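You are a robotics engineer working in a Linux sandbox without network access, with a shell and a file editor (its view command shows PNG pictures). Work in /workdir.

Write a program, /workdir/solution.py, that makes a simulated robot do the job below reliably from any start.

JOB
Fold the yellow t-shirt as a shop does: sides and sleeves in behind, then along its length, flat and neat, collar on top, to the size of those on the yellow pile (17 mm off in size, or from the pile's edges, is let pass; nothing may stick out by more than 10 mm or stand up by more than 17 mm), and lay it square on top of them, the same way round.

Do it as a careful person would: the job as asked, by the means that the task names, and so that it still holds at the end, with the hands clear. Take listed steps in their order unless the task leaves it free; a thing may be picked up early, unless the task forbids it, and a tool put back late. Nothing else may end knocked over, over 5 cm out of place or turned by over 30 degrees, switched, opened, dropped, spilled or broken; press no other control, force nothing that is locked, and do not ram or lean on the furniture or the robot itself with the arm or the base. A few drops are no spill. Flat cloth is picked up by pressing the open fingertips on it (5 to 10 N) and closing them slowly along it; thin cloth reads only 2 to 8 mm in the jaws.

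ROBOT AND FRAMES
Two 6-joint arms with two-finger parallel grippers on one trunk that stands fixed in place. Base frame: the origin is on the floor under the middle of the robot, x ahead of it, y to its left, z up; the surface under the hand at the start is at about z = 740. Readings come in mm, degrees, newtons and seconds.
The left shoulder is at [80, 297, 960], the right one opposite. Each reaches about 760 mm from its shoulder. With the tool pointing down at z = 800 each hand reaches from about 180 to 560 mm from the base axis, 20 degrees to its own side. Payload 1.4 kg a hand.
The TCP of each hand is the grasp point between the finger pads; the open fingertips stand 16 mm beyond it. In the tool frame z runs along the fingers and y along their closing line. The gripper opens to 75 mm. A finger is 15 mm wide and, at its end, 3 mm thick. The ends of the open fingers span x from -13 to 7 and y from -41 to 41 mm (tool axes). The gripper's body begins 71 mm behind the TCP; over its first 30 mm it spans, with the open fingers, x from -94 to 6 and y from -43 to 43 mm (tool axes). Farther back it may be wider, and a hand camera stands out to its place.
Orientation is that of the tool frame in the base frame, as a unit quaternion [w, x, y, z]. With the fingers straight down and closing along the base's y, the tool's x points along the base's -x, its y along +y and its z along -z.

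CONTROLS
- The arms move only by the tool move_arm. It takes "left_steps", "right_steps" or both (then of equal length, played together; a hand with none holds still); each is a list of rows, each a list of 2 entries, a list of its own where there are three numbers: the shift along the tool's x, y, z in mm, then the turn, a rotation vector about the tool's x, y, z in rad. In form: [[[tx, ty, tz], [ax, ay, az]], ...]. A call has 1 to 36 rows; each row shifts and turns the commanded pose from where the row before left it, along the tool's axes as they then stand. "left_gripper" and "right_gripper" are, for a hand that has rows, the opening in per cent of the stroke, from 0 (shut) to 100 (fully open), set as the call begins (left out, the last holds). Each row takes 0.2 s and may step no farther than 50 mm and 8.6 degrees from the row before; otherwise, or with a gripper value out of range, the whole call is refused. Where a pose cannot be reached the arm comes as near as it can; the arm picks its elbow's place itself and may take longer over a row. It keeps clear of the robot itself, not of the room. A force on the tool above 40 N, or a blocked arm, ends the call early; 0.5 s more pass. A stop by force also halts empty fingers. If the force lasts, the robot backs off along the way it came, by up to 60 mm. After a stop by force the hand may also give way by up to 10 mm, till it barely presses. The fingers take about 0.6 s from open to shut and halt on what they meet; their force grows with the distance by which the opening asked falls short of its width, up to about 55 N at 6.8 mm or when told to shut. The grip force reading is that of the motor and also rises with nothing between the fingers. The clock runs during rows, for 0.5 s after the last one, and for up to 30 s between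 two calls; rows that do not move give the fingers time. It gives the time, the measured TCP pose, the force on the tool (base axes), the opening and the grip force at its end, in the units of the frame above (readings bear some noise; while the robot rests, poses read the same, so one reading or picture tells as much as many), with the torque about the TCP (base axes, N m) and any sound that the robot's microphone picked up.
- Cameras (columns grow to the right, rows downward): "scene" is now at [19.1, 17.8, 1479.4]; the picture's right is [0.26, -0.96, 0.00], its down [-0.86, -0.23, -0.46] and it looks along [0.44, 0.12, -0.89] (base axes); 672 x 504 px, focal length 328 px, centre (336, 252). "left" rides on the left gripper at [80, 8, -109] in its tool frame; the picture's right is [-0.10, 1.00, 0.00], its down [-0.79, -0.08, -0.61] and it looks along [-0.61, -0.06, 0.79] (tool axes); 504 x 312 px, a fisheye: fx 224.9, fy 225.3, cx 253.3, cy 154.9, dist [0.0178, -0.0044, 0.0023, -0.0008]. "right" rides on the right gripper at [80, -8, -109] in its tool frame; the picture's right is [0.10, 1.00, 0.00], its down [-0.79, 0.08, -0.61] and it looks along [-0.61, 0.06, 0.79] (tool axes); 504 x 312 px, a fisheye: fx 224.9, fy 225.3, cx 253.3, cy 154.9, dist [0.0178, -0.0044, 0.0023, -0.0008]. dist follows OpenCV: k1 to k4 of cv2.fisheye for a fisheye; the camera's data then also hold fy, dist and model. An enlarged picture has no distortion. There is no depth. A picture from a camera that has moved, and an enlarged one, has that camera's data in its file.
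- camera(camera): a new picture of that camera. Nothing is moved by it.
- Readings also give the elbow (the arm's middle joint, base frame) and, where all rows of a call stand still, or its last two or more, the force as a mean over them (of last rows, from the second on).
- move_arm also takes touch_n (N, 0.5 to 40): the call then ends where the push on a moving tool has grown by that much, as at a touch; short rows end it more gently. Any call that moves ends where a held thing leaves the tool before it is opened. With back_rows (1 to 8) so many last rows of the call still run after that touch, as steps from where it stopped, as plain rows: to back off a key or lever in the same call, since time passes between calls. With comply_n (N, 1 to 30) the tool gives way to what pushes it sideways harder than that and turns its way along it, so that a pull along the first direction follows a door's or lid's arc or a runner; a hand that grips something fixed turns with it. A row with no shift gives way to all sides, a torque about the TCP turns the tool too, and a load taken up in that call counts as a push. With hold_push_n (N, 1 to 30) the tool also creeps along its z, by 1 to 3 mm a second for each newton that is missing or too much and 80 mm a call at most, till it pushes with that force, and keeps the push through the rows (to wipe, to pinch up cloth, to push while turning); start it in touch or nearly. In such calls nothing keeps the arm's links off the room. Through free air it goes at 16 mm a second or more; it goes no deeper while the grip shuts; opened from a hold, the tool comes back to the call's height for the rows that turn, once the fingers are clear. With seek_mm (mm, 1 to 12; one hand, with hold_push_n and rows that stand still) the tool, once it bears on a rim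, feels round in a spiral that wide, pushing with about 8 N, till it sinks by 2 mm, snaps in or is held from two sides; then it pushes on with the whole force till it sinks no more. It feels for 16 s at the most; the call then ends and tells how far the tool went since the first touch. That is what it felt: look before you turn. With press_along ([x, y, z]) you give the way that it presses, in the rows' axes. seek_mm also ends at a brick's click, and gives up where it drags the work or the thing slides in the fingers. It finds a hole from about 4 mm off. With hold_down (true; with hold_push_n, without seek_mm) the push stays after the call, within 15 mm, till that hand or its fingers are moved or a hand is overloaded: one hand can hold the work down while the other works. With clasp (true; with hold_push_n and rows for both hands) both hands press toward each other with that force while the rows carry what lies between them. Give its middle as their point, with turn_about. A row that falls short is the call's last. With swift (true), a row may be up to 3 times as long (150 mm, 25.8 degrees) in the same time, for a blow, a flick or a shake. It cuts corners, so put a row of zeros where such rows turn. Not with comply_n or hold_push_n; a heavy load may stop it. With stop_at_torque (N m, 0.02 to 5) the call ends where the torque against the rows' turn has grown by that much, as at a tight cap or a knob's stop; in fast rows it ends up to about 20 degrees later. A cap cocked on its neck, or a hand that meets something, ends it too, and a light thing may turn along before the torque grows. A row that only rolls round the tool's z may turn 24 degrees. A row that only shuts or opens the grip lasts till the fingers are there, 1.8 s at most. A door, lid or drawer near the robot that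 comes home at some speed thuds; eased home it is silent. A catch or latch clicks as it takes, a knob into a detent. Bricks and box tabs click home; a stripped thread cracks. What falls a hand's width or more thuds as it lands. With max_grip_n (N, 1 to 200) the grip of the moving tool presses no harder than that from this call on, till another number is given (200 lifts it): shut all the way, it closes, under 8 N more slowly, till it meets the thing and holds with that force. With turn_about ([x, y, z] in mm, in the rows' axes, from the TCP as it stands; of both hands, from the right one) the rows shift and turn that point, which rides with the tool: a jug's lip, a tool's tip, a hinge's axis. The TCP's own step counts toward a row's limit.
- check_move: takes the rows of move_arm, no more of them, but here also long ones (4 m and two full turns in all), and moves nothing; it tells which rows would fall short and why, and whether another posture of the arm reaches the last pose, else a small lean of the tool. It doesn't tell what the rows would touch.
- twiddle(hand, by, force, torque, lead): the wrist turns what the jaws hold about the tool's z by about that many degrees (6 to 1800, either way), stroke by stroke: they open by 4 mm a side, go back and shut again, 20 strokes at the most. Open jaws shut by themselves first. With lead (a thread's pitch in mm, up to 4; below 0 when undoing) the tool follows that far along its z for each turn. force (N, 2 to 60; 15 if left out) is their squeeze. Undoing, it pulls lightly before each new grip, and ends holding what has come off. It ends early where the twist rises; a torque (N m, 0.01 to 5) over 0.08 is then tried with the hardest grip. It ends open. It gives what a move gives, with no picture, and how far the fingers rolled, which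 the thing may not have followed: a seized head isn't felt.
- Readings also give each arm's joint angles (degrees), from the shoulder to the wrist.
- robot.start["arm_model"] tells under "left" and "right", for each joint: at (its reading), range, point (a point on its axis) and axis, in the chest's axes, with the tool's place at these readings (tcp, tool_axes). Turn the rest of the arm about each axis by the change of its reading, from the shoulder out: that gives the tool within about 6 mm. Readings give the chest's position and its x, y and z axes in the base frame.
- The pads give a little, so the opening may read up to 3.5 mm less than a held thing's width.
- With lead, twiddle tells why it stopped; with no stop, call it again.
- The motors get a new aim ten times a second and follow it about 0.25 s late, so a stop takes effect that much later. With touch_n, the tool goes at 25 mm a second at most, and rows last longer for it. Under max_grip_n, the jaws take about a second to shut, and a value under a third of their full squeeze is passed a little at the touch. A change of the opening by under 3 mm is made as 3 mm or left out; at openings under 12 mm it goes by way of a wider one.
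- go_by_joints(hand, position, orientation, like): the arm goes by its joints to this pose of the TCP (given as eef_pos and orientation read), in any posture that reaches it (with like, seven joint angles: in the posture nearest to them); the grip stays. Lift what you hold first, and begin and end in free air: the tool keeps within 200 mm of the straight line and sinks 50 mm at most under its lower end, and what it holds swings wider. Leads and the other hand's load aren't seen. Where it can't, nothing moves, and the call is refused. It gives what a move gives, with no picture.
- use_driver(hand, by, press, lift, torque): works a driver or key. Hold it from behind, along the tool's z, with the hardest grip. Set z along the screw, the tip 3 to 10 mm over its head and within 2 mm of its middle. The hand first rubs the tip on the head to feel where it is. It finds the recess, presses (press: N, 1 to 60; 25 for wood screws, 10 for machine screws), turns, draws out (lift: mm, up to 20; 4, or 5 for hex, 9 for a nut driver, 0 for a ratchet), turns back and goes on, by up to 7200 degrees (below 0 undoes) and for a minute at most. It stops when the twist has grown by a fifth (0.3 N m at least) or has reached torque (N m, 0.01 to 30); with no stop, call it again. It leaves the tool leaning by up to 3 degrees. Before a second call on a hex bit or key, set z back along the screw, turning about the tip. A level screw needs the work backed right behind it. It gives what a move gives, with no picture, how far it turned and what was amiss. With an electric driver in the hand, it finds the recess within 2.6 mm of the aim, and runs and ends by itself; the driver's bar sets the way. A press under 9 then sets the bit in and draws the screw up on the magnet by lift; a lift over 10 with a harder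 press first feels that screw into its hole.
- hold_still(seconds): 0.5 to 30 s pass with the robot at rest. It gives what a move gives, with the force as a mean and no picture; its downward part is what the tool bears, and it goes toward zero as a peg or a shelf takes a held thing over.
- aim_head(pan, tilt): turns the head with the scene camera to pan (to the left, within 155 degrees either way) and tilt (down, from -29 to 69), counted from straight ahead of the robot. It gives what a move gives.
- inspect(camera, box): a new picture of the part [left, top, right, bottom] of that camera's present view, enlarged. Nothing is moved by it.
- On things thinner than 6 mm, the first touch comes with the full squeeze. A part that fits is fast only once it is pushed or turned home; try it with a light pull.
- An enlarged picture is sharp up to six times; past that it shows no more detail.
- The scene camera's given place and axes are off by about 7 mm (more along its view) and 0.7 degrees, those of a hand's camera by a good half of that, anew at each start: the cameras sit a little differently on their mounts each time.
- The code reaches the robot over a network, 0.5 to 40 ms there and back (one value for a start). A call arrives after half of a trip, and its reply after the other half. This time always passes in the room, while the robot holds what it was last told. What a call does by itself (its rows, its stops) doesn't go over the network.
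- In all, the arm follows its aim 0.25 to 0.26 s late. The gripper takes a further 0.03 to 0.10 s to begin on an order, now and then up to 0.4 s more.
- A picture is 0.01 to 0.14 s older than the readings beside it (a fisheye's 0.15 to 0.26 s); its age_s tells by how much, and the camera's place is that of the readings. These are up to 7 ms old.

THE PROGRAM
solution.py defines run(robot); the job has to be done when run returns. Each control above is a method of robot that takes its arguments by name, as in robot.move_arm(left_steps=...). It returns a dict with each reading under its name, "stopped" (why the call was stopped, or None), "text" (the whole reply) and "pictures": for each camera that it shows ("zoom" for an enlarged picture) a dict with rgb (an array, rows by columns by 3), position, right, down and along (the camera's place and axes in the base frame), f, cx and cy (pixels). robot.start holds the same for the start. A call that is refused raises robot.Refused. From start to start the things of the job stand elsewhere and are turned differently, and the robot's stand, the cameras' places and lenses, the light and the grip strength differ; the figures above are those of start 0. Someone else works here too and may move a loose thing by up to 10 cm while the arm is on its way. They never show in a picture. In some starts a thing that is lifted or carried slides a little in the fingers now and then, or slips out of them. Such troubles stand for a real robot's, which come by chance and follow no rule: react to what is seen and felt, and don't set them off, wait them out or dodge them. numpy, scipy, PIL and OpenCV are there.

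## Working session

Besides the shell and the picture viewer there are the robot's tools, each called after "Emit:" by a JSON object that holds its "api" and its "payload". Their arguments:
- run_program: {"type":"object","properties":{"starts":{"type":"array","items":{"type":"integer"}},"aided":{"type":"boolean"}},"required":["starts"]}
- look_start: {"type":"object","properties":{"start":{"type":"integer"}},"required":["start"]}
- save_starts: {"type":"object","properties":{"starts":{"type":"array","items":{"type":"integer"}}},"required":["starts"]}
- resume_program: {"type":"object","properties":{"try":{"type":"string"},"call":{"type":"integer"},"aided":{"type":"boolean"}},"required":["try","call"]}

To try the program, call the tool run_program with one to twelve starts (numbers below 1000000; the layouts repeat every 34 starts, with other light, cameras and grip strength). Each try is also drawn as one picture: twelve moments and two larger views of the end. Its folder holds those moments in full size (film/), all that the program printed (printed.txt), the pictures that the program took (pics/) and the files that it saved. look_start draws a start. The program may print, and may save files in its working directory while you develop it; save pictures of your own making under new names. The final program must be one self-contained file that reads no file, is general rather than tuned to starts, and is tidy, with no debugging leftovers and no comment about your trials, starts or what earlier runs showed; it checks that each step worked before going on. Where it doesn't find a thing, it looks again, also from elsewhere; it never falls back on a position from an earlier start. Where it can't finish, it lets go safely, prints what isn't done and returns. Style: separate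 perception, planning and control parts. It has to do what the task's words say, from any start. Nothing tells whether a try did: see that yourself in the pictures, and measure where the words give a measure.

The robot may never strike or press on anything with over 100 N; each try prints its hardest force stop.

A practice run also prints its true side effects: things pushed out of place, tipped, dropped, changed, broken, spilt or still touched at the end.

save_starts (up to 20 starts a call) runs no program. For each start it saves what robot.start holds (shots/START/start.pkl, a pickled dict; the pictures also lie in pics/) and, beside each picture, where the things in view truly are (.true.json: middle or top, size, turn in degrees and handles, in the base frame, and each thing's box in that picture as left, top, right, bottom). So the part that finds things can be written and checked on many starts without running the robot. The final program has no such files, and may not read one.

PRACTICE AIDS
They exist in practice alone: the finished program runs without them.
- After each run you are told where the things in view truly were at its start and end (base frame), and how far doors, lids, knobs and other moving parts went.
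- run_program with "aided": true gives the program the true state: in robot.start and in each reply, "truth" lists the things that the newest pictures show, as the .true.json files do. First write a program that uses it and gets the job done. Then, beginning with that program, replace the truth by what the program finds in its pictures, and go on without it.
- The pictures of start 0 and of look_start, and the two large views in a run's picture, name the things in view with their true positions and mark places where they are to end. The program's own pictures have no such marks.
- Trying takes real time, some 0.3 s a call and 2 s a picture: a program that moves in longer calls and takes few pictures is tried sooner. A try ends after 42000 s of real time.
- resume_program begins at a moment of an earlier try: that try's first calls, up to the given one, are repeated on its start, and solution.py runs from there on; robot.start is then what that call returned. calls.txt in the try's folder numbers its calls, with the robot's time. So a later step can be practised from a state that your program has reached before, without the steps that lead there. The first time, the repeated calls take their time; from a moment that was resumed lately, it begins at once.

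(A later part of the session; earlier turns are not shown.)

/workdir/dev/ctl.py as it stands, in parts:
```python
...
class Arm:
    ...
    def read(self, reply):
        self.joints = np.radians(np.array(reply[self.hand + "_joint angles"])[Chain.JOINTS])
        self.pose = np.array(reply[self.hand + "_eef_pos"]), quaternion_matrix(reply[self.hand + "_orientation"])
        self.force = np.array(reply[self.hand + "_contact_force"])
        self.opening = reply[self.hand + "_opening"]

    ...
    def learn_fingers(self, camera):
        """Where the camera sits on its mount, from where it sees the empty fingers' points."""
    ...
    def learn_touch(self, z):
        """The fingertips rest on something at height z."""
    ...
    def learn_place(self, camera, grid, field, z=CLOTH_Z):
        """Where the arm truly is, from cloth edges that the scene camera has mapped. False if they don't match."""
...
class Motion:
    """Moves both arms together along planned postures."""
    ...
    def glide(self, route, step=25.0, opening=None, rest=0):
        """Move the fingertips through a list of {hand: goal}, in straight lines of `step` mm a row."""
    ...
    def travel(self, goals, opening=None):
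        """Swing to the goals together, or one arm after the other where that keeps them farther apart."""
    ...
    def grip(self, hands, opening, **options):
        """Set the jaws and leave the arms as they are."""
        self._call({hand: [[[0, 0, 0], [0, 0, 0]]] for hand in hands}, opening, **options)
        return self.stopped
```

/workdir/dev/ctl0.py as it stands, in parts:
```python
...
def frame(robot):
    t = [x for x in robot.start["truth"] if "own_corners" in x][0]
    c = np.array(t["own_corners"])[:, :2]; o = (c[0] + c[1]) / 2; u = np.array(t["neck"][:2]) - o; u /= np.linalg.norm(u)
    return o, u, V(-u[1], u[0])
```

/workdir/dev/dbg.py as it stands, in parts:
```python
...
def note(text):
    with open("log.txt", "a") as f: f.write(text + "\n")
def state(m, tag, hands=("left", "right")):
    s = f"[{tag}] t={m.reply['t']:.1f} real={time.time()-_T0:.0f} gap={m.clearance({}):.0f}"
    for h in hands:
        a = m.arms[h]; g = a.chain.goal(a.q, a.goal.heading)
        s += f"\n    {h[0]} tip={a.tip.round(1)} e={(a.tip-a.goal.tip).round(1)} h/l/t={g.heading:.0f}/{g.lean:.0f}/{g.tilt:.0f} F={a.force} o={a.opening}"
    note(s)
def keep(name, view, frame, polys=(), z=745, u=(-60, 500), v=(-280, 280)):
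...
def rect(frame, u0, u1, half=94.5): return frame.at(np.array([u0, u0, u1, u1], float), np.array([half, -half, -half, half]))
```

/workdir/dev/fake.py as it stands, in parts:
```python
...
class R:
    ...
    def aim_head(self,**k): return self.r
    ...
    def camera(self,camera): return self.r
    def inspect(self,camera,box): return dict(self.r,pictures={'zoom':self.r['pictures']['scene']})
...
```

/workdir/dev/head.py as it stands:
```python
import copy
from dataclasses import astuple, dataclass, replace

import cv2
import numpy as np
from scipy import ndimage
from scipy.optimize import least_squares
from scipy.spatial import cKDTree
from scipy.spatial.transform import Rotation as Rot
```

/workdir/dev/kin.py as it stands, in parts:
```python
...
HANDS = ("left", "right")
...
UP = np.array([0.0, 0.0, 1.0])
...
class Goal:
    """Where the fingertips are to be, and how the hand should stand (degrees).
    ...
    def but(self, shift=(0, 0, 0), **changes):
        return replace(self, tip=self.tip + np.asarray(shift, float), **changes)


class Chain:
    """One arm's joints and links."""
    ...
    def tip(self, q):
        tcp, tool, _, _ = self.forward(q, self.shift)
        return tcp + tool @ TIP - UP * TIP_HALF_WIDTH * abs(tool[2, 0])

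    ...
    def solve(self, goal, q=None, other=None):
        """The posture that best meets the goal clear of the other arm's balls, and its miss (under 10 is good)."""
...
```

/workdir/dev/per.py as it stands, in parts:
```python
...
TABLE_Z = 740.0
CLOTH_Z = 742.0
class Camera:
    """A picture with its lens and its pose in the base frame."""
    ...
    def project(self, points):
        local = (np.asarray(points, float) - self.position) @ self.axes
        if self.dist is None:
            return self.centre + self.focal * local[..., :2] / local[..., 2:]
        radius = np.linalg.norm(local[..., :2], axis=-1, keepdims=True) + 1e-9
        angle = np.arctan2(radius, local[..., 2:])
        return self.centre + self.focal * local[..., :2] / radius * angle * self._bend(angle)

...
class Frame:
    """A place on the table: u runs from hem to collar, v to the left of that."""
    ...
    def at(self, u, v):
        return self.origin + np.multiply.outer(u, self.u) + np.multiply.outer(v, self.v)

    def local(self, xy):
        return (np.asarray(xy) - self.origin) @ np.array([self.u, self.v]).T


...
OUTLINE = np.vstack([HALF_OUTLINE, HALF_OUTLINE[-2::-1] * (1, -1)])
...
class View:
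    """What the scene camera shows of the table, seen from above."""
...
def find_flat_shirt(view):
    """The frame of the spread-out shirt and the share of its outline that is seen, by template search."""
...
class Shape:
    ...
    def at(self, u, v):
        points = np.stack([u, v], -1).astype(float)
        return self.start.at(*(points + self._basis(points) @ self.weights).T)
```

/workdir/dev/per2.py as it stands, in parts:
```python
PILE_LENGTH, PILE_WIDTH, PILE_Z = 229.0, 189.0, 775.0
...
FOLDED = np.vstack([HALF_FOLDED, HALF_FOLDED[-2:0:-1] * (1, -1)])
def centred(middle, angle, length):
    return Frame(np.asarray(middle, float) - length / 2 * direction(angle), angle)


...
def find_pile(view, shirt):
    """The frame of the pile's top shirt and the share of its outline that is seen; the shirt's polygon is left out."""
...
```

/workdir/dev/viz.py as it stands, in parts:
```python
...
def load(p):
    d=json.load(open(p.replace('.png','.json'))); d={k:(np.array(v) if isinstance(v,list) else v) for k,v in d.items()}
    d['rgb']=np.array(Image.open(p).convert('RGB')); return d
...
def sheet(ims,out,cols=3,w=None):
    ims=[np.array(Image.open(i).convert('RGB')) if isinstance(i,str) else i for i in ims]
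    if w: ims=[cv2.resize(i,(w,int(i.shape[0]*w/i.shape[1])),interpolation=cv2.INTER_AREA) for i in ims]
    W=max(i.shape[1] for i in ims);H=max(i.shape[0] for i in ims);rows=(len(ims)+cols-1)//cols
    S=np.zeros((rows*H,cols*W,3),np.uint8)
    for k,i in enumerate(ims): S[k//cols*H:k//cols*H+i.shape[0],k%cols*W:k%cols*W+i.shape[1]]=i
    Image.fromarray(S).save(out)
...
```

```bash
cd /workdir/dev; cat > job2.py <<'E'

PARK = {"left": Goal(np.array([150.0, 540, 1000]), 70, 10, slack=1), "right": Goal(np.array([90.0, -540, 1000]), -82, 10, slack=1)}
def above(xy, z=0.0): return np.r_[xy, TABLE_Z + z]
def wrap(degrees): return (degrees + 180) % 360 - 180
def between(a, b, shift, turn, length=432):
    mid = a.at(length / 2, 0) + shift * (b.at(length / 2, 0) - a.at(length / 2, 0))
    return centred(mid, a.angle + turn * (b.angle - a.angle), length)
def half_outline(hem, shoulder):
    """face down, with the flap on the +v side folded in"""
    return np.vstack([[(0, hem), (418, shoulder)], OUTLINE[OUTLINE[:, 1] < 80][:-1], [(0, -164.5)]])

PILE_HALF = np.array([108.0, 91.0])
PILE_RADIUS = 80.0

@dataclass
class Push:
    """A steady push on an edge of the pile (0 to 3), which slides it along an arc. The fields may be arrays."""
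    edge: int
    length: float
    drift: float
    offset: float

    def pile(self, frame, done):
        depth = PILE_HALF[self.edge % 2]
        turn = -(self.offset + depth * self.drift) / PILE_RADIUS ** 2 * done
        way = np.exp(1j * (np.radians(frame.angle + 90 * self.edge) + turn / 2)) * (1 + 1j * self.drift) * done * np.sinc(turn / 2 / np.pi)
        return frame.at(PILE_HALF[0], 0) + np.stack([way.real, way.imag], -1), frame.angle + np.degrees(turn)

    def goal(self, frame, done, backhand, back=0.0, z=9.0):
        middle, angle = self.pile(frame, done)
        face = Frame(middle, angle + 90 * self.edge)
        heading = face.angle + wrap(frame.angle + 90 * self.edge + 180 * backhand) - frame.angle - 90 * self.edge
        return Goal(above(face.at(-PILE_HALF[self.edge % 2] - 9 - back, self.offset), z), heading, -22 if backhand else 22, slack=0.1)

def plan_push(chain, frame, miss):
    options = Push(*(a.ravel() for a in np.meshgrid(np.arange(4), np.arange(10.0, 330, 8), np.linspace(-0.45, 0.45, 13), np.linspace(-60, 60, 17))))
    middle, angle = options.pile(frame, options.length)
    cost = miss(middle, angle) + 0.02 * options.length + 12 * options.drift ** 2 + (options.offset / 40) ** 2
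    cost[np.abs(options.offset) > PILE_HALF[1 - options.edge % 2] - 46] = np.inf
    best = (np.inf, None, None)
    for edge in range(4):
        for i in [i for i in np.argsort(cost)[:4000] if options.edge[i] == edge][:60:12]:
            push = Push(*(a[i] for a in astuple(options)))
            for backhand in (0, 1):
                if cost[i] >= best[0]: break
                q, strain = None, 0.0
                for done, back in ((0, 30), (push.length / 2, 0), (push.length, 0)):
                    q, m = chain.solve(push.goal(frame, done, backhand, back), q); strain = max(strain, m)
                best = min(best, (cost[i] + 3 * strain, push, backhand), key=lambda b: b[0])
    return best

class Job:
    def __init__(self, robot):
        self.robot, self.m = robot, Motion(robot)
        robot.aim_head(pan=-10, tilt=60)
        self.scene = None
    def zoom(self, poly, z=750):
        px = self.scene.project(np.c_[poly, np.full(len(poly), z)])
        mid, half = (px.max(0) + px.min(0)) / 2, ((px.max(0) - px.min(0)) / 2 / (4, 3)).max() * np.array([4, 3])
        half = np.minimum(half, (336, 252)); mid = np.clip(mid, half, (672, 504) - half)
        r = self.robot.inspect(camera="scene", box=[int(x) for x in np.r_[mid - half, mid + half]])
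        for t in r.get("truth", []):
            if "own_corners" in t: note(f"  TRUTH top {t['top_z']} own {t['own_corners']} neck {t.get('neck')} corners {t['corners']}".replace(".0", ""))
            elif "folded" in t["name"]: note(f"  SLAB {t['centre']} {t['yaw'] + 90} tilt {t['tilt']}".replace(".0", ""))
        return Camera(r["pictures"]["zoom"])
    def look(self, poly=None, z=CLOTH_Z):
        self.m.travel(PARK)
        if poly is None:
            self.scene = Camera(self.robot.camera(camera="scene")["pictures"]["scene"])
        self.view = View([self.scene] if poly is None else [self.zoom(poly)], z)
        return self.view
    def calibrate(self, hands, field, z=CLOTH_Z):
        for h in hands:
            cam = Camera(self.robot.camera(camera=h)["pictures"][h]); a = self.m.arms[h]
            a.learn_fingers(cam); a.learn_place(cam, self.view.grid, field, z)
    def cost(self, hand, goals):
        q, total = None, 0.0
        for goal in goals:
            q, miss = self.m.chains[hand].solve(goal, q); total += miss
        return total
    def best(self, hand, ways):
        costs = [self.cost(hand, way) for way in ways]; note(f"  costs {hand} {np.round(costs).astype(int)}")
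        return ways[int(np.argmin(costs))]
    def press(self, goals, harder=0):
        m = self.m
        out = {h: (g.tip - m.chains[h].points[0]) * (1, 1, 0) for h, g in goals.items()}
        reach = {h: np.linalg.norm(o) for h, o in out.items()}
        down = {h: -UP - out[h] / reach[h] * 0.004 * max(reach[h] - 470, 0) for h in goals}
        depth = {h: np.interp(reach[h], (200, 350, 560), (8, 13, 17)) + harder for h in goals}
        m.glide([goals, {h: g.but(down[h] * depth[h]) for h, g in goals.items()}], step=12)
        for _ in range(2):
            more = {h: depth[h] - (m.arms[h].tip[2] - m.arms[h].goal.tip[2]) for h in goals}
            more = {h: m.arms[h].goal.but(down[h] * d) for h, d in more.items() if d > 4}
            if more: note("  deeper " + str(list(more))); m.glide([more], step=12)
        state(m, "press", goals)
    def pinch(self, goals, field, opening=40, z=CLOTH_Z):
        m = self.m
        m.travel({h: g.but(UP * 70) for h, g in goals.items()}, opening)
        if field is not None: self.calibrate(goals, field, z)
        m.glide([{h: g.but(UP * 28) for h, g in goals.items()}], step=15)
        todo = dict(goals)
        for attempt in range(3):
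            self.press(todo, 2 * attempt)
            m.grip(todo, 0, max_grip_n=40)
            note("  landed " + str({h: ((m.arms[h].tip - goals[h].tip).round(1), m.arms[h].opening) for h in todo}))
            todo = {h: g for h, g in todo.items() if m.arms[h].opening < 0.8}
            if not todo: return True
            note("  MISSED " + str(list(todo)))
            m.glide([{h: g.but(UP * 22) for h, g in todo.items()}], step=15)
            m.grip(todo, opening + 10 * attempt + 10)
        return False
    def release(self, ways, opening=40, sweep=None):
        m = self.m
        state(m, "laid", ways)
        m.grip(ways, opening)
        route = [{h: m.arms[h].goal.but(sweep[h] * s + UP * sweep[h][2] * (1 - s)) for h in ways} for s in (0.15, 1)] if sweep else [{h: m.arms[h].goal for h in ways}]
        m.glide(route[:2 * bool(sweep)] + [{h: route[-1][h].but(w, slack=0.5) for h, w in ways.items()}], step=20)
    def turn(self, shape, F1, field):
        m = self.m; F0 = shape.frame
        frames = [between(F0, F1, min(1, 1.8 * s), s) for s in np.linspace(0, 1, 7)]
        def way(heading, uv, lean):
            return [Goal(above(F.at(*uv), 10 if i else 2), heading + F.angle - F0.angle, lean, slack=0.6 if i else 0) for i, F in enumerate(frames)]
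        chosen = {}
        for h, holds, lean in (("left", [(30, 135)], 5), ("right", [(362, -165), (325, -205), (280, -185), (230, -135)], 20)):
            for hold in holds:
                uv = F0.local(shape.at(*hold))
                chosen[h] = self.best(h, [way(x, uv, lean)[::3] for x in range(-60, 141, 20)])
                if self.cost(h, chosen[h]) < 25: break
            note(f"  hold {h} {hold} heading {chosen[h][0].heading}")
        self.pinch({h: w[0] for h, w in chosen.items()}, field)
        ways = {h: way(w[0].heading, F0.local(m.arms[h].tip[:2]), w[0].lean) for h, w in chosen.items()}
        m.glide([{h: w[0].but(UP * 10) for h, w in ways.items()}] + [{h: w[i] for h, w in ways.items()} for i in range(1, len(frames))], step=25)
        self.release({h: UP * 55 for h in ways})
    def flip(self, shape, G, hem, shoulder, field, taut=10, top=340):
        m = self.m; F = shape.frame
        spots = {"left": (26, -hem), "right": (394, -shoulder)}
        g = {h: Goal(above(shape.at(*spots[h]), 2), F.angle + 180, 12) for h in HANDS}
        self.pinch(g, field)
        span = np.linalg.norm((m.arms["left"].tip - m.arms["right"].tip)[:2]) + taut
        end = {"left": np.array([26, hem * 0.96]), "right": np.array([26 + span, shoulder * 0.97])}
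        def line(back, z, slack=1.0):
            return {h: Goal(above(G.at(end[h][0], end[h][1] - back), z), G.angle + 180, 12, slack=slack) for h in HANDS}
        first = {h: g[h].but(np.r_[F.v * 20, 60], slack=.5) for h in HANDS}
        m.glide([first, line(335, top)], step=35)
        state(m, "top"); self.zoom(rect(G, -60, 500, 330), 900)
        m.glide([line(250, 235), line(45, 38), line(0, 14, .5)], step=25)
        self.release({h: np.r_[G.v * 12, 55] for h in g})
    def fold_over(self, shape, edge, field, margin=20, sweep_z=12, opening=36):
        """fold the near flap over so that its edge comes to v = edge(u)"""
        m = self.m; F = shape.frame
        inside = {"left": 30, "right": margin}
        rim = {"left": (16, -164.5), "right": (329, -255)}
        g = {h: Goal(above(shape.at(*rim[h]) + F.v * (inside[h] - opening / 2), 2), F.angle + 180, 8) for h in HANDS}
        self.pinch(g, field, opening)
        got = {h: F.local(m.arms[h].tip[:2]) for h in g}; note(f"  got {got}")
        def arc(a, z=None):
            goals = {}
            for h in HANDS:
                u = got[h][0]; r = edge(u) - got[h][1]
                v = edge(u) - r * np.cos(a) - {"left": 14, "right": 16}[h] * a / np.pi
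                goals[h] = replace(g[h], tip=above(F.at(u, v), z if z is not None else 8 + 0.8 * r * np.sin(a) + 22 * a / np.pi), slack=.4)
            return goals
        m.glide([arc(a) for a in np.radians([25, 55, 90, 125, 155, 175])] + [arc(np.pi, 18)], step=22)
        self.release({h: np.r_[F.v * 12, 50] for h in g}, 24, {"left": np.r_[F.v * 30, -5], "right": np.r_[F.v * 50, sweep_z - 18]})
    def push(self, Q, miss):
        m = self.m; arm = m.arms["right"]
        cost, push, backhand = plan_push(arm.chain, Q, miss)
        middle, angle = push.pile(Q, push.length)
        note(f"  push {push} backhand {backhand} cost {cost:.0f} from {Q.at(108, 0)} {Q.angle:.1f} to {middle} {angle:.1f}")
        start = push.goal(Q, 0, backhand, 28, 0)
        m.travel({"right": start.but(UP * 85)}, 75)
        m.glide([{"right": start.but(UP * 28)}], step=20)
        self.press({"right": start}, -3)
        arm.learn_touch(TABLE_Z)
        m.glide([{"right": start.but(UP * 9)}] + [{"right": push.goal(Q, d, backhand)} for d in np.linspace(0, push.length, int(push.length / 20) + 2)], step=14)
        state(m, "pushed", ["right"])
        m.glide([{"right": push.goal(Q, push.length, backhand, 22, 14)}, {"right": push.goal(Q, push.length, backhand, 40, 90).but(slack=0.5)}], step=25)
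        return centred(middle, angle, 216)
    def tow_fold(self, S, length, corners, Q, field, inside=26, top=320, hem_u=185, sweep_z=26, opening=40):
        m = self.m
        lean = {"left": 35, "right": 0}
        g = {h: Goal(above(S.at(corners[h][0] - inside + opening / 2, corners[h][1]), 2), S.angle + 90, lean[h], slack=0.05) for h in HANDS}
        self.pinch(g, field, opening, 748)
        got = {h: S.local(m.arms[h].tip[:2]) for h in g}; note(f"  got {got}")
        held = np.mean([corners[h][0] for h in g]) - inside + 4
        middle = np.mean([got[h][0] for h in g])
        def pair(xy, angle, z, slack=0.5):
            F = Frame(xy, angle)
            return {h: Goal(above(F.at(got[h][0] - middle, got[h][1] + 3 * np.sign(got[h][1])), z), angle + 90, lean[h], slack=slack) for h in HANDS}
        up, back = PILE_Z - TABLE_Z, Q.angle - 180
        tow = hem_u - (held - top) - 30
        entry = Q.at(290, 25)
        start = S.at(middle, 0)
        m.glide([pair(start - S.u * 8, S.angle, 50), pair(start + 0.25 * (entry - start) - S.u * 40, S.angle, 200),
                 pair(entry, S.angle + 0.7 * (back - S.angle), up + top), pair(Q.at(230, 0), back, up + top)], step=25)
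        state(m, "lifted"); self.zoom(rect(Q, -100, 600, 300), 850)
        m.glide([pair(Q.at(tow, 0), back, up + top)], step=20)
        state(m, "towed"); self.zoom(rect(Q, -100, 400, 250), 850)
        rest = held - hem_u
        m.glide([pair(Q.at(-8, 0), back, up + rest)], step=22)
        state(m, "stood"); self.zoom(rect(Q, -100, 400, 250), 850)
        end = 224 - (length - held) - 4
        m.glide([pair(Q.at(end * np.sin(a) - 8 * np.cos(a), 0), back, up + 30 + (rest - 30) * np.cos(a) * (1 - 0.1 * np.sin(2 * a))) for a in np.radians([20, 40, 60, 78, 90])], step=22)
        self.zoom(rect(Q, -100, 330, 200), 790)
        self.release({h: np.r_[Q.u * 12, 50] for h in g}, 26, {h: np.r_[Q.u * 50, sweep_z - 30] for h in g})

def near(middle, angle, room=(0, 0, 0)):
    def miss(at, turned):
        return np.hypot(np.linalg.norm(np.maximum(np.abs(at - middle) - room[:2], 0), axis=-1), 2 * np.maximum(np.abs(turned - angle) - room[2], 0))
    return miss
E
cat > p9a.py <<'E'

def run(robot):
    J = Job(robot); m = J.m
    view = J.look(); F, share = find_flat_shirt(view); shirt = F.at(*OUTLINE.T)
    def pile(Q=None):
        if Q is not None: J.look(rect(Q, -150, 370, 240))
        Q, share = find_pile(J.view, shirt); note(f"PILE {Q.at(114.5, 0)} {Q.angle:.1f} share {share:.2f}"); return Q
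    home = Q = pile(pile()); keep("0", J.view, Q, [Q.at(*FOLDED.T)], z=768, u=(-60, 300), v=(-180, 180))
    y = min(-255, shirt[:, 1].min() - 150)
    for name, miss in (("1", near((375, y), 20, (25, 12, 6))), ("2", near(home.at(108, 0), home.angle))):
        for attempt in range(3):
            left = miss(Q.at(108, 0), Q.angle); note(f"miss {left:.0f}")
            if left < 18: break
            Q = pile(J.push(Q, miss))
        keep(name, J.view, Q, [Q.at(*FOLDED.T)], z=768, u=(-60, 300), v=(-180, 180))
    g = Goal(np.r_[Q.at(110, 0), PILE_Z], 0, 10)
    m.travel({"right": g.but(UP * 60)}, 40); J.press({"right": g}); m.glide([{"right": g.but(UP * 70)}])
    J.look(rect(Q, -150, 370, 240))
E
./mk.sh per2.py job2.py p9a.py
cat > t18.py <<'E'
import glob,json,os,sys,pickle,time
os.chdir('/tmp'); exec(''.join(open('/workdir/dev/'+f).read() for f in 'head.py per.py kin.py ctl.py dbg.py per2.py job2.py'.split()))
st=pickle.load(open('/workdir/shots/0/start.pkl','rb')); C={h:Chain(st,h) for h in HANDS}
for s in range(34):
    T=json.load(open(f'/workdir/shots/{s}/pics/000_scene.true.json'))['things']
    if len(T)<2: continue
    Q=home=centred(T[1]['centre'][:2],T[1]['yaw']+90,229); txt=f"{s} {Q.at(108,0).round()} {Q.angle:.0f} ymin {min(c[1] for c in T[0]['corners']):.0f}"; t=time.time()
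    for miss in (near((375,-255),20,(25,12,6)),near(home.at(108,0),home.angle)):
        for k in range(4):
            if miss(Q.at(108,0),Q.angle)<18: break
            c,p,b=plan_push(C['right'],Q,miss); Q=centred(*p.pile(Q,p.length),216); txt+=f" e{p.edge}{'fb'[b]} {p.length:.0f}/{p.drift:.2f}/{p.offset:.0f} c{c:.0f} m{miss(Q.at(108,0),Q.angle):.0f}"
        txt+=' ||'
    print(txt, f'{time.time()-t:.1f}s')
E
python3 t18.py
```

```text
0 [ 361. -372.] 20 ymin -100 e1b 106/-0.30/22 c5 m0 || e3f 106/-0.30/30 c8 m4 || 0.2s
1 [ 367. -417.] 1 ymin -187 e1b 154/-0.15/0 c5 m0 || e3f 154/-0.15/30 c13 m9 || 0.2s
2 [ 398. -301.] -13 ymin -112 e1b 58/-0.00/-52 c3 m0 || e3b 58/-0.00/52 c3 m0 || 0.4s
3 [ 364. -379.] 6 ymin -246 e1b 114/-0.15/0 c3 m0 || e3f 114/-0.15/30 c9 m6 || 0.4s
4 [ 416. -378.] 16 ymin -171 e1b 114/-0.08/8 c6 m0 || e3f 114/-0.08/8 c6 m3 || 0.4s
5 [ 364. -524.] -18 ymin -280 e1b 266/-0.08/-8 c8 m0 || e3f 266/-0.08/22 c16 m10 || 0.2s
6 [ 318. -464.] 28 ymin -219 e1b 194/-0.45/52 c27 m15 || e3f 194/-0.45/30 c12 m3 || 0.3s
7 [ 303. -398.] -27 ymin -250 e1b 146/-0.30/-8 c4 m0 || e3b 146/-0.30/60 c13 m7 || 0.4s
8 [ 388. -349.] 0 ymin -152 e1b 82/-0.15/-8 c2 m0 || e3f 82/-0.15/38 c7 m4 || 0.4s
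9 [ 362. -306.] 12 ymin -165 e1b 42/-0.00/-8 c1 m0 || e3b 42/-0.00/8 c1 m0 || 0.5s
10 [ 311. -295.] 30 ymin -183 e0f 58/0.08/0 c37 m0 || e2b 58/0.08/-15 c9 m1 || 0.3s
12 [ 359. -346.] -20 ymin -150 e1b 90/-0.15/-30 c3 m0 || e3b 90/-0.15/60 c9 m5 || 0.4s
13 [ 313. -362.] -2 ymin -95 e1b 114/-0.45/22 c7 m2 || e3f 114/-0.45/60 c8 m1 || 0.4s
14 [ 269. -351.] 3 ymin -261 e1b 114/-0.45/38 c49 m44 e3b 50/0.45/-60 c20 m14 || e2b 90/0.45/-38 c30 m19 e3b 18/0.30/-8 c3 m1 || 0.8s
15 [ 357. -466.] 18 ymin -196 e1b 194/-0.38/30 c11 m0 || e3f 194/-0.38/38 c10 m4 || 0.3s
16 [ 473. -478.] 14 ymin -269 e1b 226/0.08/-8 c23 m0 || e3f 226/0.08/-8 c12 m8 || 0.3s
17 [ 365. -489.] 28 ymin -352 e1b 210/-0.45/45 c16 m0 || e3f 210/-0.45/38 c11 m3 || 0.2s
18 [ 390. -285.] 4 ymin -191 e1b 42/-0.08/-22 c2 m0 || e3f 42/-0.08/38 c3 m1 || 0.5s
19 [ 374. -449.] -28 ymin -290 e1b 194/-0.08/-22 c5 m0 || e3b 194/-0.08/38 c11 m6 || 0.3s
20 [ 520. -347.] -16 ymin -178 e2b 170/-0.45/30 c38 m3 || e0f 186/-0.23/45 c67 m30 e3b 26/-0.15/-15 c14 m2 || 0.8s
21 [ 304. -423.] -20 ymin -272 e1b 162/-0.30/0 c4 m0 || e3f 162/-0.30/52 c14 m8 || 0.2s
22 [ 322. -383.] 3 ymin -154 e1b 114/-0.45/30 c6 m0 || e3f 114/-0.45/52 c8 m1 || 0.3s
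23 [ 357. -329.] 2 ymin -216 e1b 66/-0.08/-15 c2 m0 || e3f 66/-0.08/30 c4 m2 || 0.4s
25 [ 348. -350.] -14 ymin -267 e1b 90/-0.15/-22 c3 m0 || e3b 90/-0.15/52 c9 m5 || 0.4s
26 [ 302. -334.] 14 ymin -208 e1b 90/-0.45/45 c35 m29 e3b 42/0.30/-52 c13 m8 || e2b 66/0.45/-45 c26 m16 || 0.5s
27 [ 400. -446.] 0 ymin -322 e1b 186/-0.08/-8 c7 m0 || e3f 186/-0.08/22 c10 m6 || 0.1s
28 [ 307. -514.] 6 ymin -269 e1b 242/-0.38/30 c11 m0 || e3b 242/-0.38/38 c13 m5 || 0.3s
29 [ 331. -453.] -1 ymin -193 e1b 186/-0.30/15 c6 m0 || e3f 186/-0.30/38 c15 m9 || 0.2s
30 [ 478. -342.] -20 ymin -110 e2b 138/-0.45/22 c33 m7 || e0f 154/-0.15/45 c72 m35 e3b 34/-0.08/-15 c12 m3 || 0.7s
31 [ 358. -475.] 26 ymin -225 e1b 202/-0.38/38 c14 m1 || e3f 202/-0.38/30 c10 m4 || 0.3s
32 [ 446. -306.] -12 ymin -177 e2b 90/-0.45/15 c22 m1 || e0f 98/-0.15/45 c62 m29 e3b 26/-0.08/15 c6 m2 || 0.8s
33 [ 315. -422.] -24 ymin -274 e1b 162/-0.23/-8 c4 m0 || e3b 162/-0.15/45 c16 m11 || 0.2s
```

Emit:
{"api": "run_program", "payload": {"starts": [0,13,30,12,20,5,6,16], "aided": true}}

```text
start 0: the program ran to its end; ended at 103 s after 52 calls; force stops 0; side effects: none; picture: runs/012_start0/film.png
truly, at the start (base frame, mm): yellow t-shirt middle [487.0, 161.0, 742.0], its own corners (two of the hem, then the upper outer ends) [[270.0, 345.0, 742.0], [243.0, 13.0, 742.0], [581.0, -100.0, 743.0], [621.0, 403.0, 743.0]], the middle of its top edge [689.0, 145.0, 742.0], 100% lying open; folded yellow t-shirt middle [367.0, -370.0, 771.0], turned -70.0 degrees; folded yellow t-shirt middle [375.0, -361.0, 750.0], turned -72.0 degrees
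truly, at the end (base frame, mm): yellow t-shirt middle [487.0, 161.0, 742.0], its own corners (two of the hem, then the upper outer ends) [[270.0, 345.0, 742.0], [243.0, 13.0, 742.0], [581.0, -100.0, 743.0], [621.0, 403.0, 743.0]], the middle of its top edge [689.0, 145.0, 742.0], 100% lying open; folded yellow t-shirt middle [360.0, -367.0, 771.0], turned -66.0 degrees; folded yellow t-shirt middle [356.0, -366.0, 750.0], turned -69.0 degrees

start 13: the program ran to its end; ended at 77 s after 38 calls; force stops 0; side effects: none; picture: runs/012_start13/film.png
truly, at the start (base frame, mm): yellow t-shirt middle [472.0, 158.0, 742.0], its own corners (two of the hem, then the upper outer ends) [[190.0, 202.0, 742.0], [340.0, -95.0, 742.0], [688.0, -15.0, 743.0], [459.0, 435.0, 743.0]], the middle of its top edge [652.0, 250.0, 742.0], 100% lying open; folded yellow t-shirt middle [319.0, -362.0, 771.0], turned -92.0 degrees; folded yellow t-shirt middle [329.0, -361.0, 750.0], turned -95.0 degrees
truly, at the end (base frame, mm): yellow t-shirt middle [472.0, 158.0, 742.0], its own corners (two of the hem, then the upper outer ends) [[190.0, 202.0, 742.0], [340.0, -95.0, 742.0], [688.0, -15.0, 743.0], [459.0, 435.0, 743.0]], the middle of its top edge [652.0, 250.0, 742.0], 100% lying open; folded yellow t-shirt middle [328.0, -368.0, 771.0], turned -90.0 degrees; folded yellow t-shirt middle [340.0, -360.0, 750.0], turned -90.0 degrees

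start 30: the program ran to its end; ended at 105 s after 48 calls; force stops 0; side effects: none; picture: runs/012_start30/film.png
truly, at the start (base frame, mm): yellow t-shirt middle [510.0, 132.0, 742.0], its own corners (two of the hem, then the upper outer ends) [[265.0, 277.0, 742.0], [294.0, -54.0, 742.0], [646.0, -110.0, 743.0], [602.0, 393.0, 743.0]], the middle of its top edge [712.0, 149.0, 742.0], 100% lying open; folded yellow t-shirt middle [484.0, -344.0, 771.0], turned -110.0 degrees; folded yellow t-shirt middle [493.0, -341.0, 750.0], turned -113.0 degrees
truly, at the end (base frame, mm): yellow t-shirt middle [510.0, 132.0, 742.0], its own corners (two of the hem, then the upper outer ends) [[265.0, 277.0, 742.0], [294.0, -54.0, 742.0], [646.0, -110.0, 743.0], [602.0, 393.0, 743.0]], the middle of its top edge [712.0, 149.0, 742.0], 100% lying open

start 12: the program ran to its end; ended at 52 s after 25 calls; force stops 0; side effects: none; picture: runs/012_start12/film.png
truly, at the start (base frame, mm): yellow t-shirt middle [458.0, 91.0, 742.0], its own corners (two of the hem, then the upper outer ends) [[181.0, 158.0, 742.0], [306.0, -150.0, 742.0], [659.0, -99.0, 743.0], [469.0, 368.0, 743.0]], the middle of its top edge [646.0, 168.0, 742.0], 100% lying open; folded yellow t-shirt middle [365.0, -348.0, 771.0], turned -110.0 degrees; folded yellow t-shirt middle [375.0, -345.0, 750.0], turned -113.0 degrees
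truly, at the end (base frame, mm): yellow t-shirt middle [458.0, 91.0, 742.0], its own corners (two of the hem, then the upper outer ends) [[181.0, 158.0, 742.0], [306.0, -150.0, 742.0], [659.0, -99.0, 743.0], [469.0, 368.0, 743.0]], the middle of its top edge [646.0, 168.0, 742.0], 100% lying open; folded yellow t-shirt middle [374.0, -360.0, 771.0], turned -105.0 degrees; folded yellow t-shirt middle [383.0, -360.0, 750.0], turned -109.0 degrees

start 20: the program ran to its end; ended at 107 s after 47 calls; force stops 1, the hardest at 41 N; side effects: none; picture: runs/012_start20/film.png
truly, at the start (base frame, mm): yellow t-shirt middle [522.0, 41.0, 742.0], its own corners (two of the hem, then the upper outer ends) [[256.0, 145.0, 742.0], [339.0, -178.0, 742.0], [695.0, -176.0, 743.0], [571.0, 313.0, 743.0]], the middle of its top edge [719.0, 91.0, 742.0], 100% lying open; folded yellow t-shirt middle [526.0, -349.0, 771.0], turned -106.0 degrees; folded yellow t-shirt middle [536.0, -349.0, 750.0], turned -109.0 degrees
truly, at the end (base frame, mm): yellow t-shirt middle [522.0, 41.0, 742.0], its own corners (two of the hem, then the upper outer ends) [[256.0, 145.0, 742.0], [339.0, -178.0, 742.0], [695.0, -176.0, 743.0], [571.0, 313.0, 743.0]], the middle of its top edge [719.0, 91.0, 742.0], 100% lying open

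start 5: the program ran to its end; ended at 46 s after 24 calls; force stops 0; side effects: none; picture: runs/012_start5/film.png
truly, at the start (base frame, mm): yellow t-shirt middle [453.0, -51.0, 742.0], its own corners (two of the hem, then the upper outer ends) [[182.0, 38.0, 742.0], [282.0, -280.0, 742.0], [637.0, -257.0, 742.0], [486.0, 224.0, 743.0]], the middle of its top edge [646.0, 10.0, 742.0], 100% lying open; folded yellow t-shirt middle [370.0, -526.0, 771.0], turned -108.0 degrees; folded yellow t-shirt middle [379.0, -524.0, 750.0], turned -110.0 degrees
truly, at the end (base frame, mm): yellow t-shirt middle [453.0, -51.0, 742.0], its own corners (two of the hem, then the upper outer ends) [[182.0, 38.0, 742.0], [282.0, -280.0, 742.0], [637.0, -257.0, 742.0], [486.0, 224.0, 743.0]], the middle of its top edge [646.0, 10.0, 742.0], 100% lying open; folded yellow t-shirt middle [377.0, -539.0, 771.0], turned -114.0 degrees; folded yellow t-shirt middle [388.0, -534.0, 750.0], turned -113.0 degrees

start 6: the program ran to its end; ended at 79 s after 39 calls; force stops 0; side effects: none; picture: runs/012_start6/film.png
truly, at the start (base frame, mm): yellow t-shirt middle [464.0, 15.0, 742.0], its own corners (two of the hem, then the upper outer ends) [[212.0, 148.0, 742.0], [258.0, -182.0, 742.0], [613.0, -219.0, 743.0], [542.0, 281.0, 743.0]], the middle of its top edge [665.0, 43.0, 742.0], 100% lying open; folded yellow t-shirt middle [324.0, -461.0, 771.0], turned -62.0 degrees; folded yellow t-shirt middle [330.0, -457.0, 750.0], turned -65.0 degrees
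truly, at the end (base frame, mm): yellow t-shirt middle [464.0, 15.0, 742.0], its own corners (two of the hem, then the upper outer ends) [[212.0, 148.0, 742.0], [258.0, -182.0, 742.0], [613.0, -219.0, 743.0], [542.0, 281.0, 743.0]], the middle of its top edge [665.0, 43.0, 742.0], 100% lying open; folded yellow t-shirt middle [324.0, -468.0, 771.0], turned -64.0 degrees; folded yellow t-shirt middle [321.0, -460.0, 750.0], turned -65.0 degrees

start 16: the program ran to its end; ended at 91 s after 45 calls; force stops 0; side effects: none; picture: runs/012_start16/film.png
truly, at the start (base frame, mm): yellow t-shirt middle [495.0, -29.0, 742.0], its own corners (two of the hem, then the upper outer ends) [[218.0, 41.0, 742.0], [340.0, -269.0, 742.0], [694.0, -223.0, 743.0], [509.0, 247.0, 743.0]], the middle of its top edge [684.0, 45.0, 742.0], 100% lying open; folded yellow t-shirt middle [479.0, -476.0, 771.0], turned -76.0 degrees
truly, at the end (base frame, mm): yellow t-shirt middle [495.0, -29.0, 742.0], its own corners (two of the hem, then the upper outer ends) [[218.0, 41.0, 742.0], [340.0, -269.0, 742.0], [694.0, -223.0, 743.0], [509.0, 247.0, 743.0]], the middle of its top edge [684.0, 45.0, 742.0], 100% lying open; folded yellow t-shirt middle [476.0, -466.0, 771.0], turned -79.0 degrees
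```

```bash
cd /workdir/runs; for s in 0 13 30 20 6; do echo "== $s"; grep -E "push |PILE|SLAB|STOP|SHORT|touch|hard" 012_start$s/log.txt | cut -c1-200 | sed 's/np.int64//g;s/np.float64//g;s/Push(//;s/\([0-9]\.[0-9][0-9]\)[0-9]*/\1/g;s/ tilt 0//' | tr '\n' ' ' | sed 's/  push/\n push/g'; echo; grep -A1 press 012_start$s/log.txt | tail -1; done
```

```text
== 0
PILE [ 362.9 -370.5] 21.0 share 1.00   SLAB [367, -370, 771] 20   SLAB [375, -361, 750] 18 PILE [ 363.8 -370.5] 20.9 share 1.00 
 push edge=(1), length=(98.0), drift=(-0.30), offset=(30.0)) backhand 1 cost 5 from [ 357.7 -372.8] 20.9 to [ 352.4 -270.6] 18.5   right touch: off 1.3 sd 10.9   SLAB [344, -279, 771] 23 PILE [ 340. -280.] 23.5 share 1.00 
 push edge=(1), length=(10.0), drift=(-0.37), offset=(7.5)) backhand 1 cost 19 from [ 334.1 -282.5] 23.5 to [ 333.3 -271.9] 25.9   right touch: off -0.8 sd 2.1   SLAB [342, -272, 771] 25 PILE [ 337.9 -273. ] 25.8 share 1.00 
 push edge=(3), length=(10.0), drift=(0.37), offset=(-7.5)) backhand 0 cost 18 from [ 332.  -275.8] 25.8 to [ 339.6 -283.3] 23.5   right touch: off -3.2 sd 3.3   SLAB [345, -279, 771] 24 PILE [ 340.8 -279.1] 24.6 share 1.00 
 push edge=(3), length=(90.0), drift=(-0.15), offset=(15.0)) backhand 0 cost 9 from [ 334.9 -281.8] 24.6 to [ 359.2 -369.5] 23.5   right touch: off 0.4 sd 2.2   SLAB [376, -352, 771] 24   SLAB [382, -346, 750] 23 PILE [ 372.9 -352.4] 24.5 share 1.00 
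 push edge=(2), length=(18.0), drift=(0.45), offset=(-22.5)) backhand 1 cost 14 from [ 367.  -355.1] 24.5 to [ 353.5 -369.5] 20.3   right touch: off 0.1 sd 2.2   SLAB [346, -375, 771] 21   SLAB [352, -367, 750] 20 PILE [ 343.3 -375. ] 21.7 share 1.00 
 push edge=(0), length=(26.0), drift=(-0.07), offset=(0.0)) backhand 0 cost 19 from [ 337.3 -377.4] 21.7 to [ 362.  -369.2] 23.6   right touch: off -1.0 sd 1.7   SLAB [360, -367, 771] 24   SLAB [356, -366, 750] 21 PILE [ 355.2 -367.9] 24.7 share 1.00   SLAB [360, -367, 771] 24   SLAB [356, -366, 750] 21 
    r tip=[ 350.4 -368.9  774.1] e=[-0.7  0.9 10.4] h/l/t=-1/9/0 F=[-2.3 -1.  20.9] o=39.9
== 13
PILE [ 318.7 -370.5] -2.5 share 0.99   SLAB [319, -362, 771] -2   SLAB [329, -361, 750] -5 PILE [ 320.8 -371.7] -2.2 share 1.00 
 push edge=(1), length=(106.0), drift=(-0.45), offset=(22.5)) backhand 1 cost 6 from [ 314.3 -371.4] -2.2 to [ 349.4 -261.1] 15.3   right touch: off 4.3 sd 8.9   SLAB [327, -285, 771] 18   SLAB [335, -277, 750] 15 PILE [ 327.7 -296.3] 17.4 share 1.00 
 push edge=(1), length=(42.0), drift=(-0.45), offset=(52.5)) backhand 1 cost 26 from [ 321.5 -298.3] 17.4 to [ 328.7 -252.8] 13.1   right touch: off -0.1 sd 2.2   SLAB [323, -267, 771] 15 PILE [ 323.6 -278.2] 14.4 share 1.00 
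 push edge=(3), length=(18.0), drift=(0.45), offset=(-22.5)) backhand 1 cost 31 from [ 317.3 -279.8] 14.4 to [ 329.2 -295.5] 11.5   right touch: off 0.7 sd 3.7   SLAB [328, -286, 771] 11 PILE [ 328.5 -296.9] 11.0 share 0.99 
 push edge=(3), length=(74.0), drift=(-0.22), offset=(37.5)) backhand 0 cost 8 from [ 322.2 -298.2] 11.0 to [ 312.5 -373.3] -0.3   right touch: off -2.4 sd 4.3   SLAB [328, -368, 771] 0   SLAB [339, -360, 750] 0 PILE [ 329.7 -377.4] 0.4 share 1.00   SLAB [328, -368, 771] 0   SLAB [340, -360, 750] 0 
    r tip=[ 323.9 -376.   772.9] e=[-1.3  1.4  8.5] h/l/t=1/9/0 F=[-1.   0.1  4.2] o=40.0
== 30
PILE [ 497.  -340.5] -19.4 share 1.00 PILE [ 498.8 -340.5] -20.0 share 1.00 
 push edge=(2), length=(146.0), drift=(-0.45), offset=(22.5)) backhand 1 cost 29 from [ 492.7 -338.3] -20.0 to [ 352.4 -266.1] 14.1   right touch: off 4.1 sd 16.5   SLAB [351, -320, 771] 11   SLAB [361, -308, 750] 8 PILE [ 365.2 -317.7] 11.4 share 1.00 
 push edge=(1), length=(58.0), drift=(-0.07), offset=(0.0)) backhand 1 cost 2 from [ 358.8 -318.9] 11.4 to [ 349.9 -261.5] 14.9   right touch: off -6.2 sd 5.5   SLAB [342, -273, 771] 18   SLAB [350, -263, 750] 16 PILE [ 356.4 -270.7] 18.9 share 1.00 
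 push edge=(0), length=(162.0), drift=(-0.15), offset=(45.0)) backhand 0 cost 76 from [ 350.3 -272.8] 18.9 to [ 507.8 -302.1] -22.9   right touch: off 34.6 sd 4.2 PILE [ 514.4 -318.7] -16.4 share 0.74 
 push edge=(3), length=(26.0), drift=(-0.30), offset=(45.0)) backhand 0 cost 11 from [ 508.2 -316.8] -16.4 to [ 492.6 -339. ] -20.5   right touch: off 22.7 sd 2.0 PILE [ 500.7 -359.5] -23.4 share 0.63 
 push edge=(1), length=(18.0), drift=(0.37), offset=(-52.5)) backhand 0 cost 7 from [ 494.8 -356.9] -23.4 to [ 495.2 -337.7] -20.4   right touch: off -5.5 sd 1.7 PILE [ 508.8 -321.2] 66.4 share 0.59 
    r tip=[ 505.3 -324.5  765.4] e=[-1.6  0.9 13.2] h/l/t=1/9/0 F=[-6.2  0.9  7.3] o=40.0
== 20
PILE [ 529.6 -354.7] -16.9 share 1.00 PILE [ 532.4 -356.2] -16.7 share 1.00 
 push edge=(2), length=(130.0), drift=(-0.15), offset=(-15.0)) backhand 1 cost 33 from [ 526.1 -354.3] -16.7 to [ 397.9 -338.3] 19.6   right touch: off 7.0 sd 18.2   SLAB [400, -353, 771] 21 PILE [ 438.7 -349.9] 18.3 share 0.69 
 push edge=(1), length=(42.0), drift=(0.45), offset=(-60.0)) backhand 1 cost 15 from [ 432.5 -351.9] 18.3 to [ 399.4 -320. ] 25.5   right touch: off -4.2 sd 4.4   SLAB [355, -329, 771] 33 PILE [ 393.4 -316.8] 29.5 share 0.69 
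 push edge=(0), length=(154.0), drift=(-0.07), offset=(45.0)) backhand 0 cost 61 from [ 387.7 -320. ] 29.5 to [ 537.1 -320.5] -21.3   right touch: off 15.3 sd 3.6   STOP stopped in row 15 (right hand): the force on the tool passed its limit at 41 N (the readings are from after the stop); the commanded pose is now the measured one PILE [ 560.6 -299.1] -11.6 share 0.79 
 push edge=(3), length=(58.0), drift=(-0.22), offset=(30.0)) backhand 0 cost 19 from [ 554.2 -297.8] -11.6 to [ 527.5 -350.8] -16.5   right touch: off 10.4 sd 2.0 PILE [ 494.5 -352.3] -5.3 share 0.67 
 push edge=(0), length=(34.0), drift=(0.14), offset=(22.5)) backhand 0 cost 8 from [ 488.  -351.7] -5.3 to [ 522.3 -353.3] -17.1   right touch: off 0.0 sd 1.8 PILE [ 542.5 -358.6] -16.6 share 0.64 
    r tip=[ 544.9 -353.   766.7] e=[ 7.8  4.2 14.3] h/l/t=0/12/2 F=[ 1.5  0.8 12.2] o=40.3
== 6
PILE [ 322.8 -452.8] 28.2 share 1.00   SLAB [324, -461, 771] 28   SLAB [330, -457, 750] 25 PILE [ 322.7 -453.3] 28.0 share 1.00 
 push edge=(0), length=(114.0), drift=(0.37), offset=(-37.5)) backhand 0 cost 5 from [ 317.  -456.3] 28.0 to [ 399.9 -367.2] 25.0   right touch: off 4.9 sd 8.4   SLAB [425, -405, 771] 22   SLAB [419, -406, 750] 22 PILE [ 423.  -396.6] 22.9 share 1.00 
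 push edge=(1), length=(50.0), drift=(0.07), offset=(7.5)) backhand 1 cost 7 from [ 417.  -399.1] 22.9 to [ 396.6 -353.4] 16.5   right touch: off -7.5 sd 3.8   SLAB [406, -365, 771] 17   SLAB [401, -361, 750] 17 PILE [ 403.7 -356.2] 17.3 share 1.00 
 push edge=(2), length=(122.0), drift=(0.3), offset=(-45.0)) backhand 1 cost 36 from [ 397.5 -358.1] 17.3 to [ 301.4 -441.3] 31.1   right touch: off -3.2 sd 2.4   SLAB [305, -414, 771] 23   SLAB [303, -412, 750] 22 PILE [ 302.6 -406.1] 22.8 share 1.00 
 push edge=(3), length=(50.0), drift=(-0.07), offset=(-7.5)) backhand 0 cost 11 from [ 296.6 -408.6] 22.8 to [ 315.1 -455.1] 29.2   right touch: off -0.6 sd 1.7   SLAB [324, -468, 771] 26   SLAB [321, -460, 750] 25 PILE [ 322.  -459.4] 25.9 share 1.00   SLAB [324, -468, 771] 26   SLAB [321, -460, 750] 25 
    r tip=[ 318.8 -460.2  772.4] e=[0.8 1.2 8.8] h/l/t=1/10/-0 F=[-1.   1.1 14.1] o=40.0
```

```bash
cd /workdir/dev; python3 - <<'E'
from viz import *
ims=[]
for s in (20,30):
    fs=sorted(glob.glob(f'/workdir/runs/012_start{s}/pics/*zoom.png'))[:4]; ims+=fs
sheet(ims,'/tmp/a.png',4,400)
E
grep -B2 -A2 "off 34.6" ../runs/012_start30/log.txt | cut -c1-200; grep -A1 "press" ../runs/012_start20/log.txt | head -2
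```

```text
[press] t=47.4 real=127 gap=453
    r tip=[ 191.7 -278.9  774.6] e=[-6.8 -1.8 39.6] h/l/t=19/-42/1 F=[-2.3 -1.1 24.7] o=75.1
  right touch: off 34.6 sd 4.2
[pushed] t=52.4 real=145 gap=428
    r tip=[ 385.8 -224.   753.2] e=[-31.8  -8.9   4.2] h/l/t=-22/17/-5 F=[-4.   0.4  6.8] o=74.7
[press] t=15.6 real=33 gap=521
    r tip=[ 673.8 -382.1  747. ] e=[12.6 -1.4 21. ] h/l/t=-17/30/1 F=[-1.5 -0.4  4.4] o=74.9
```

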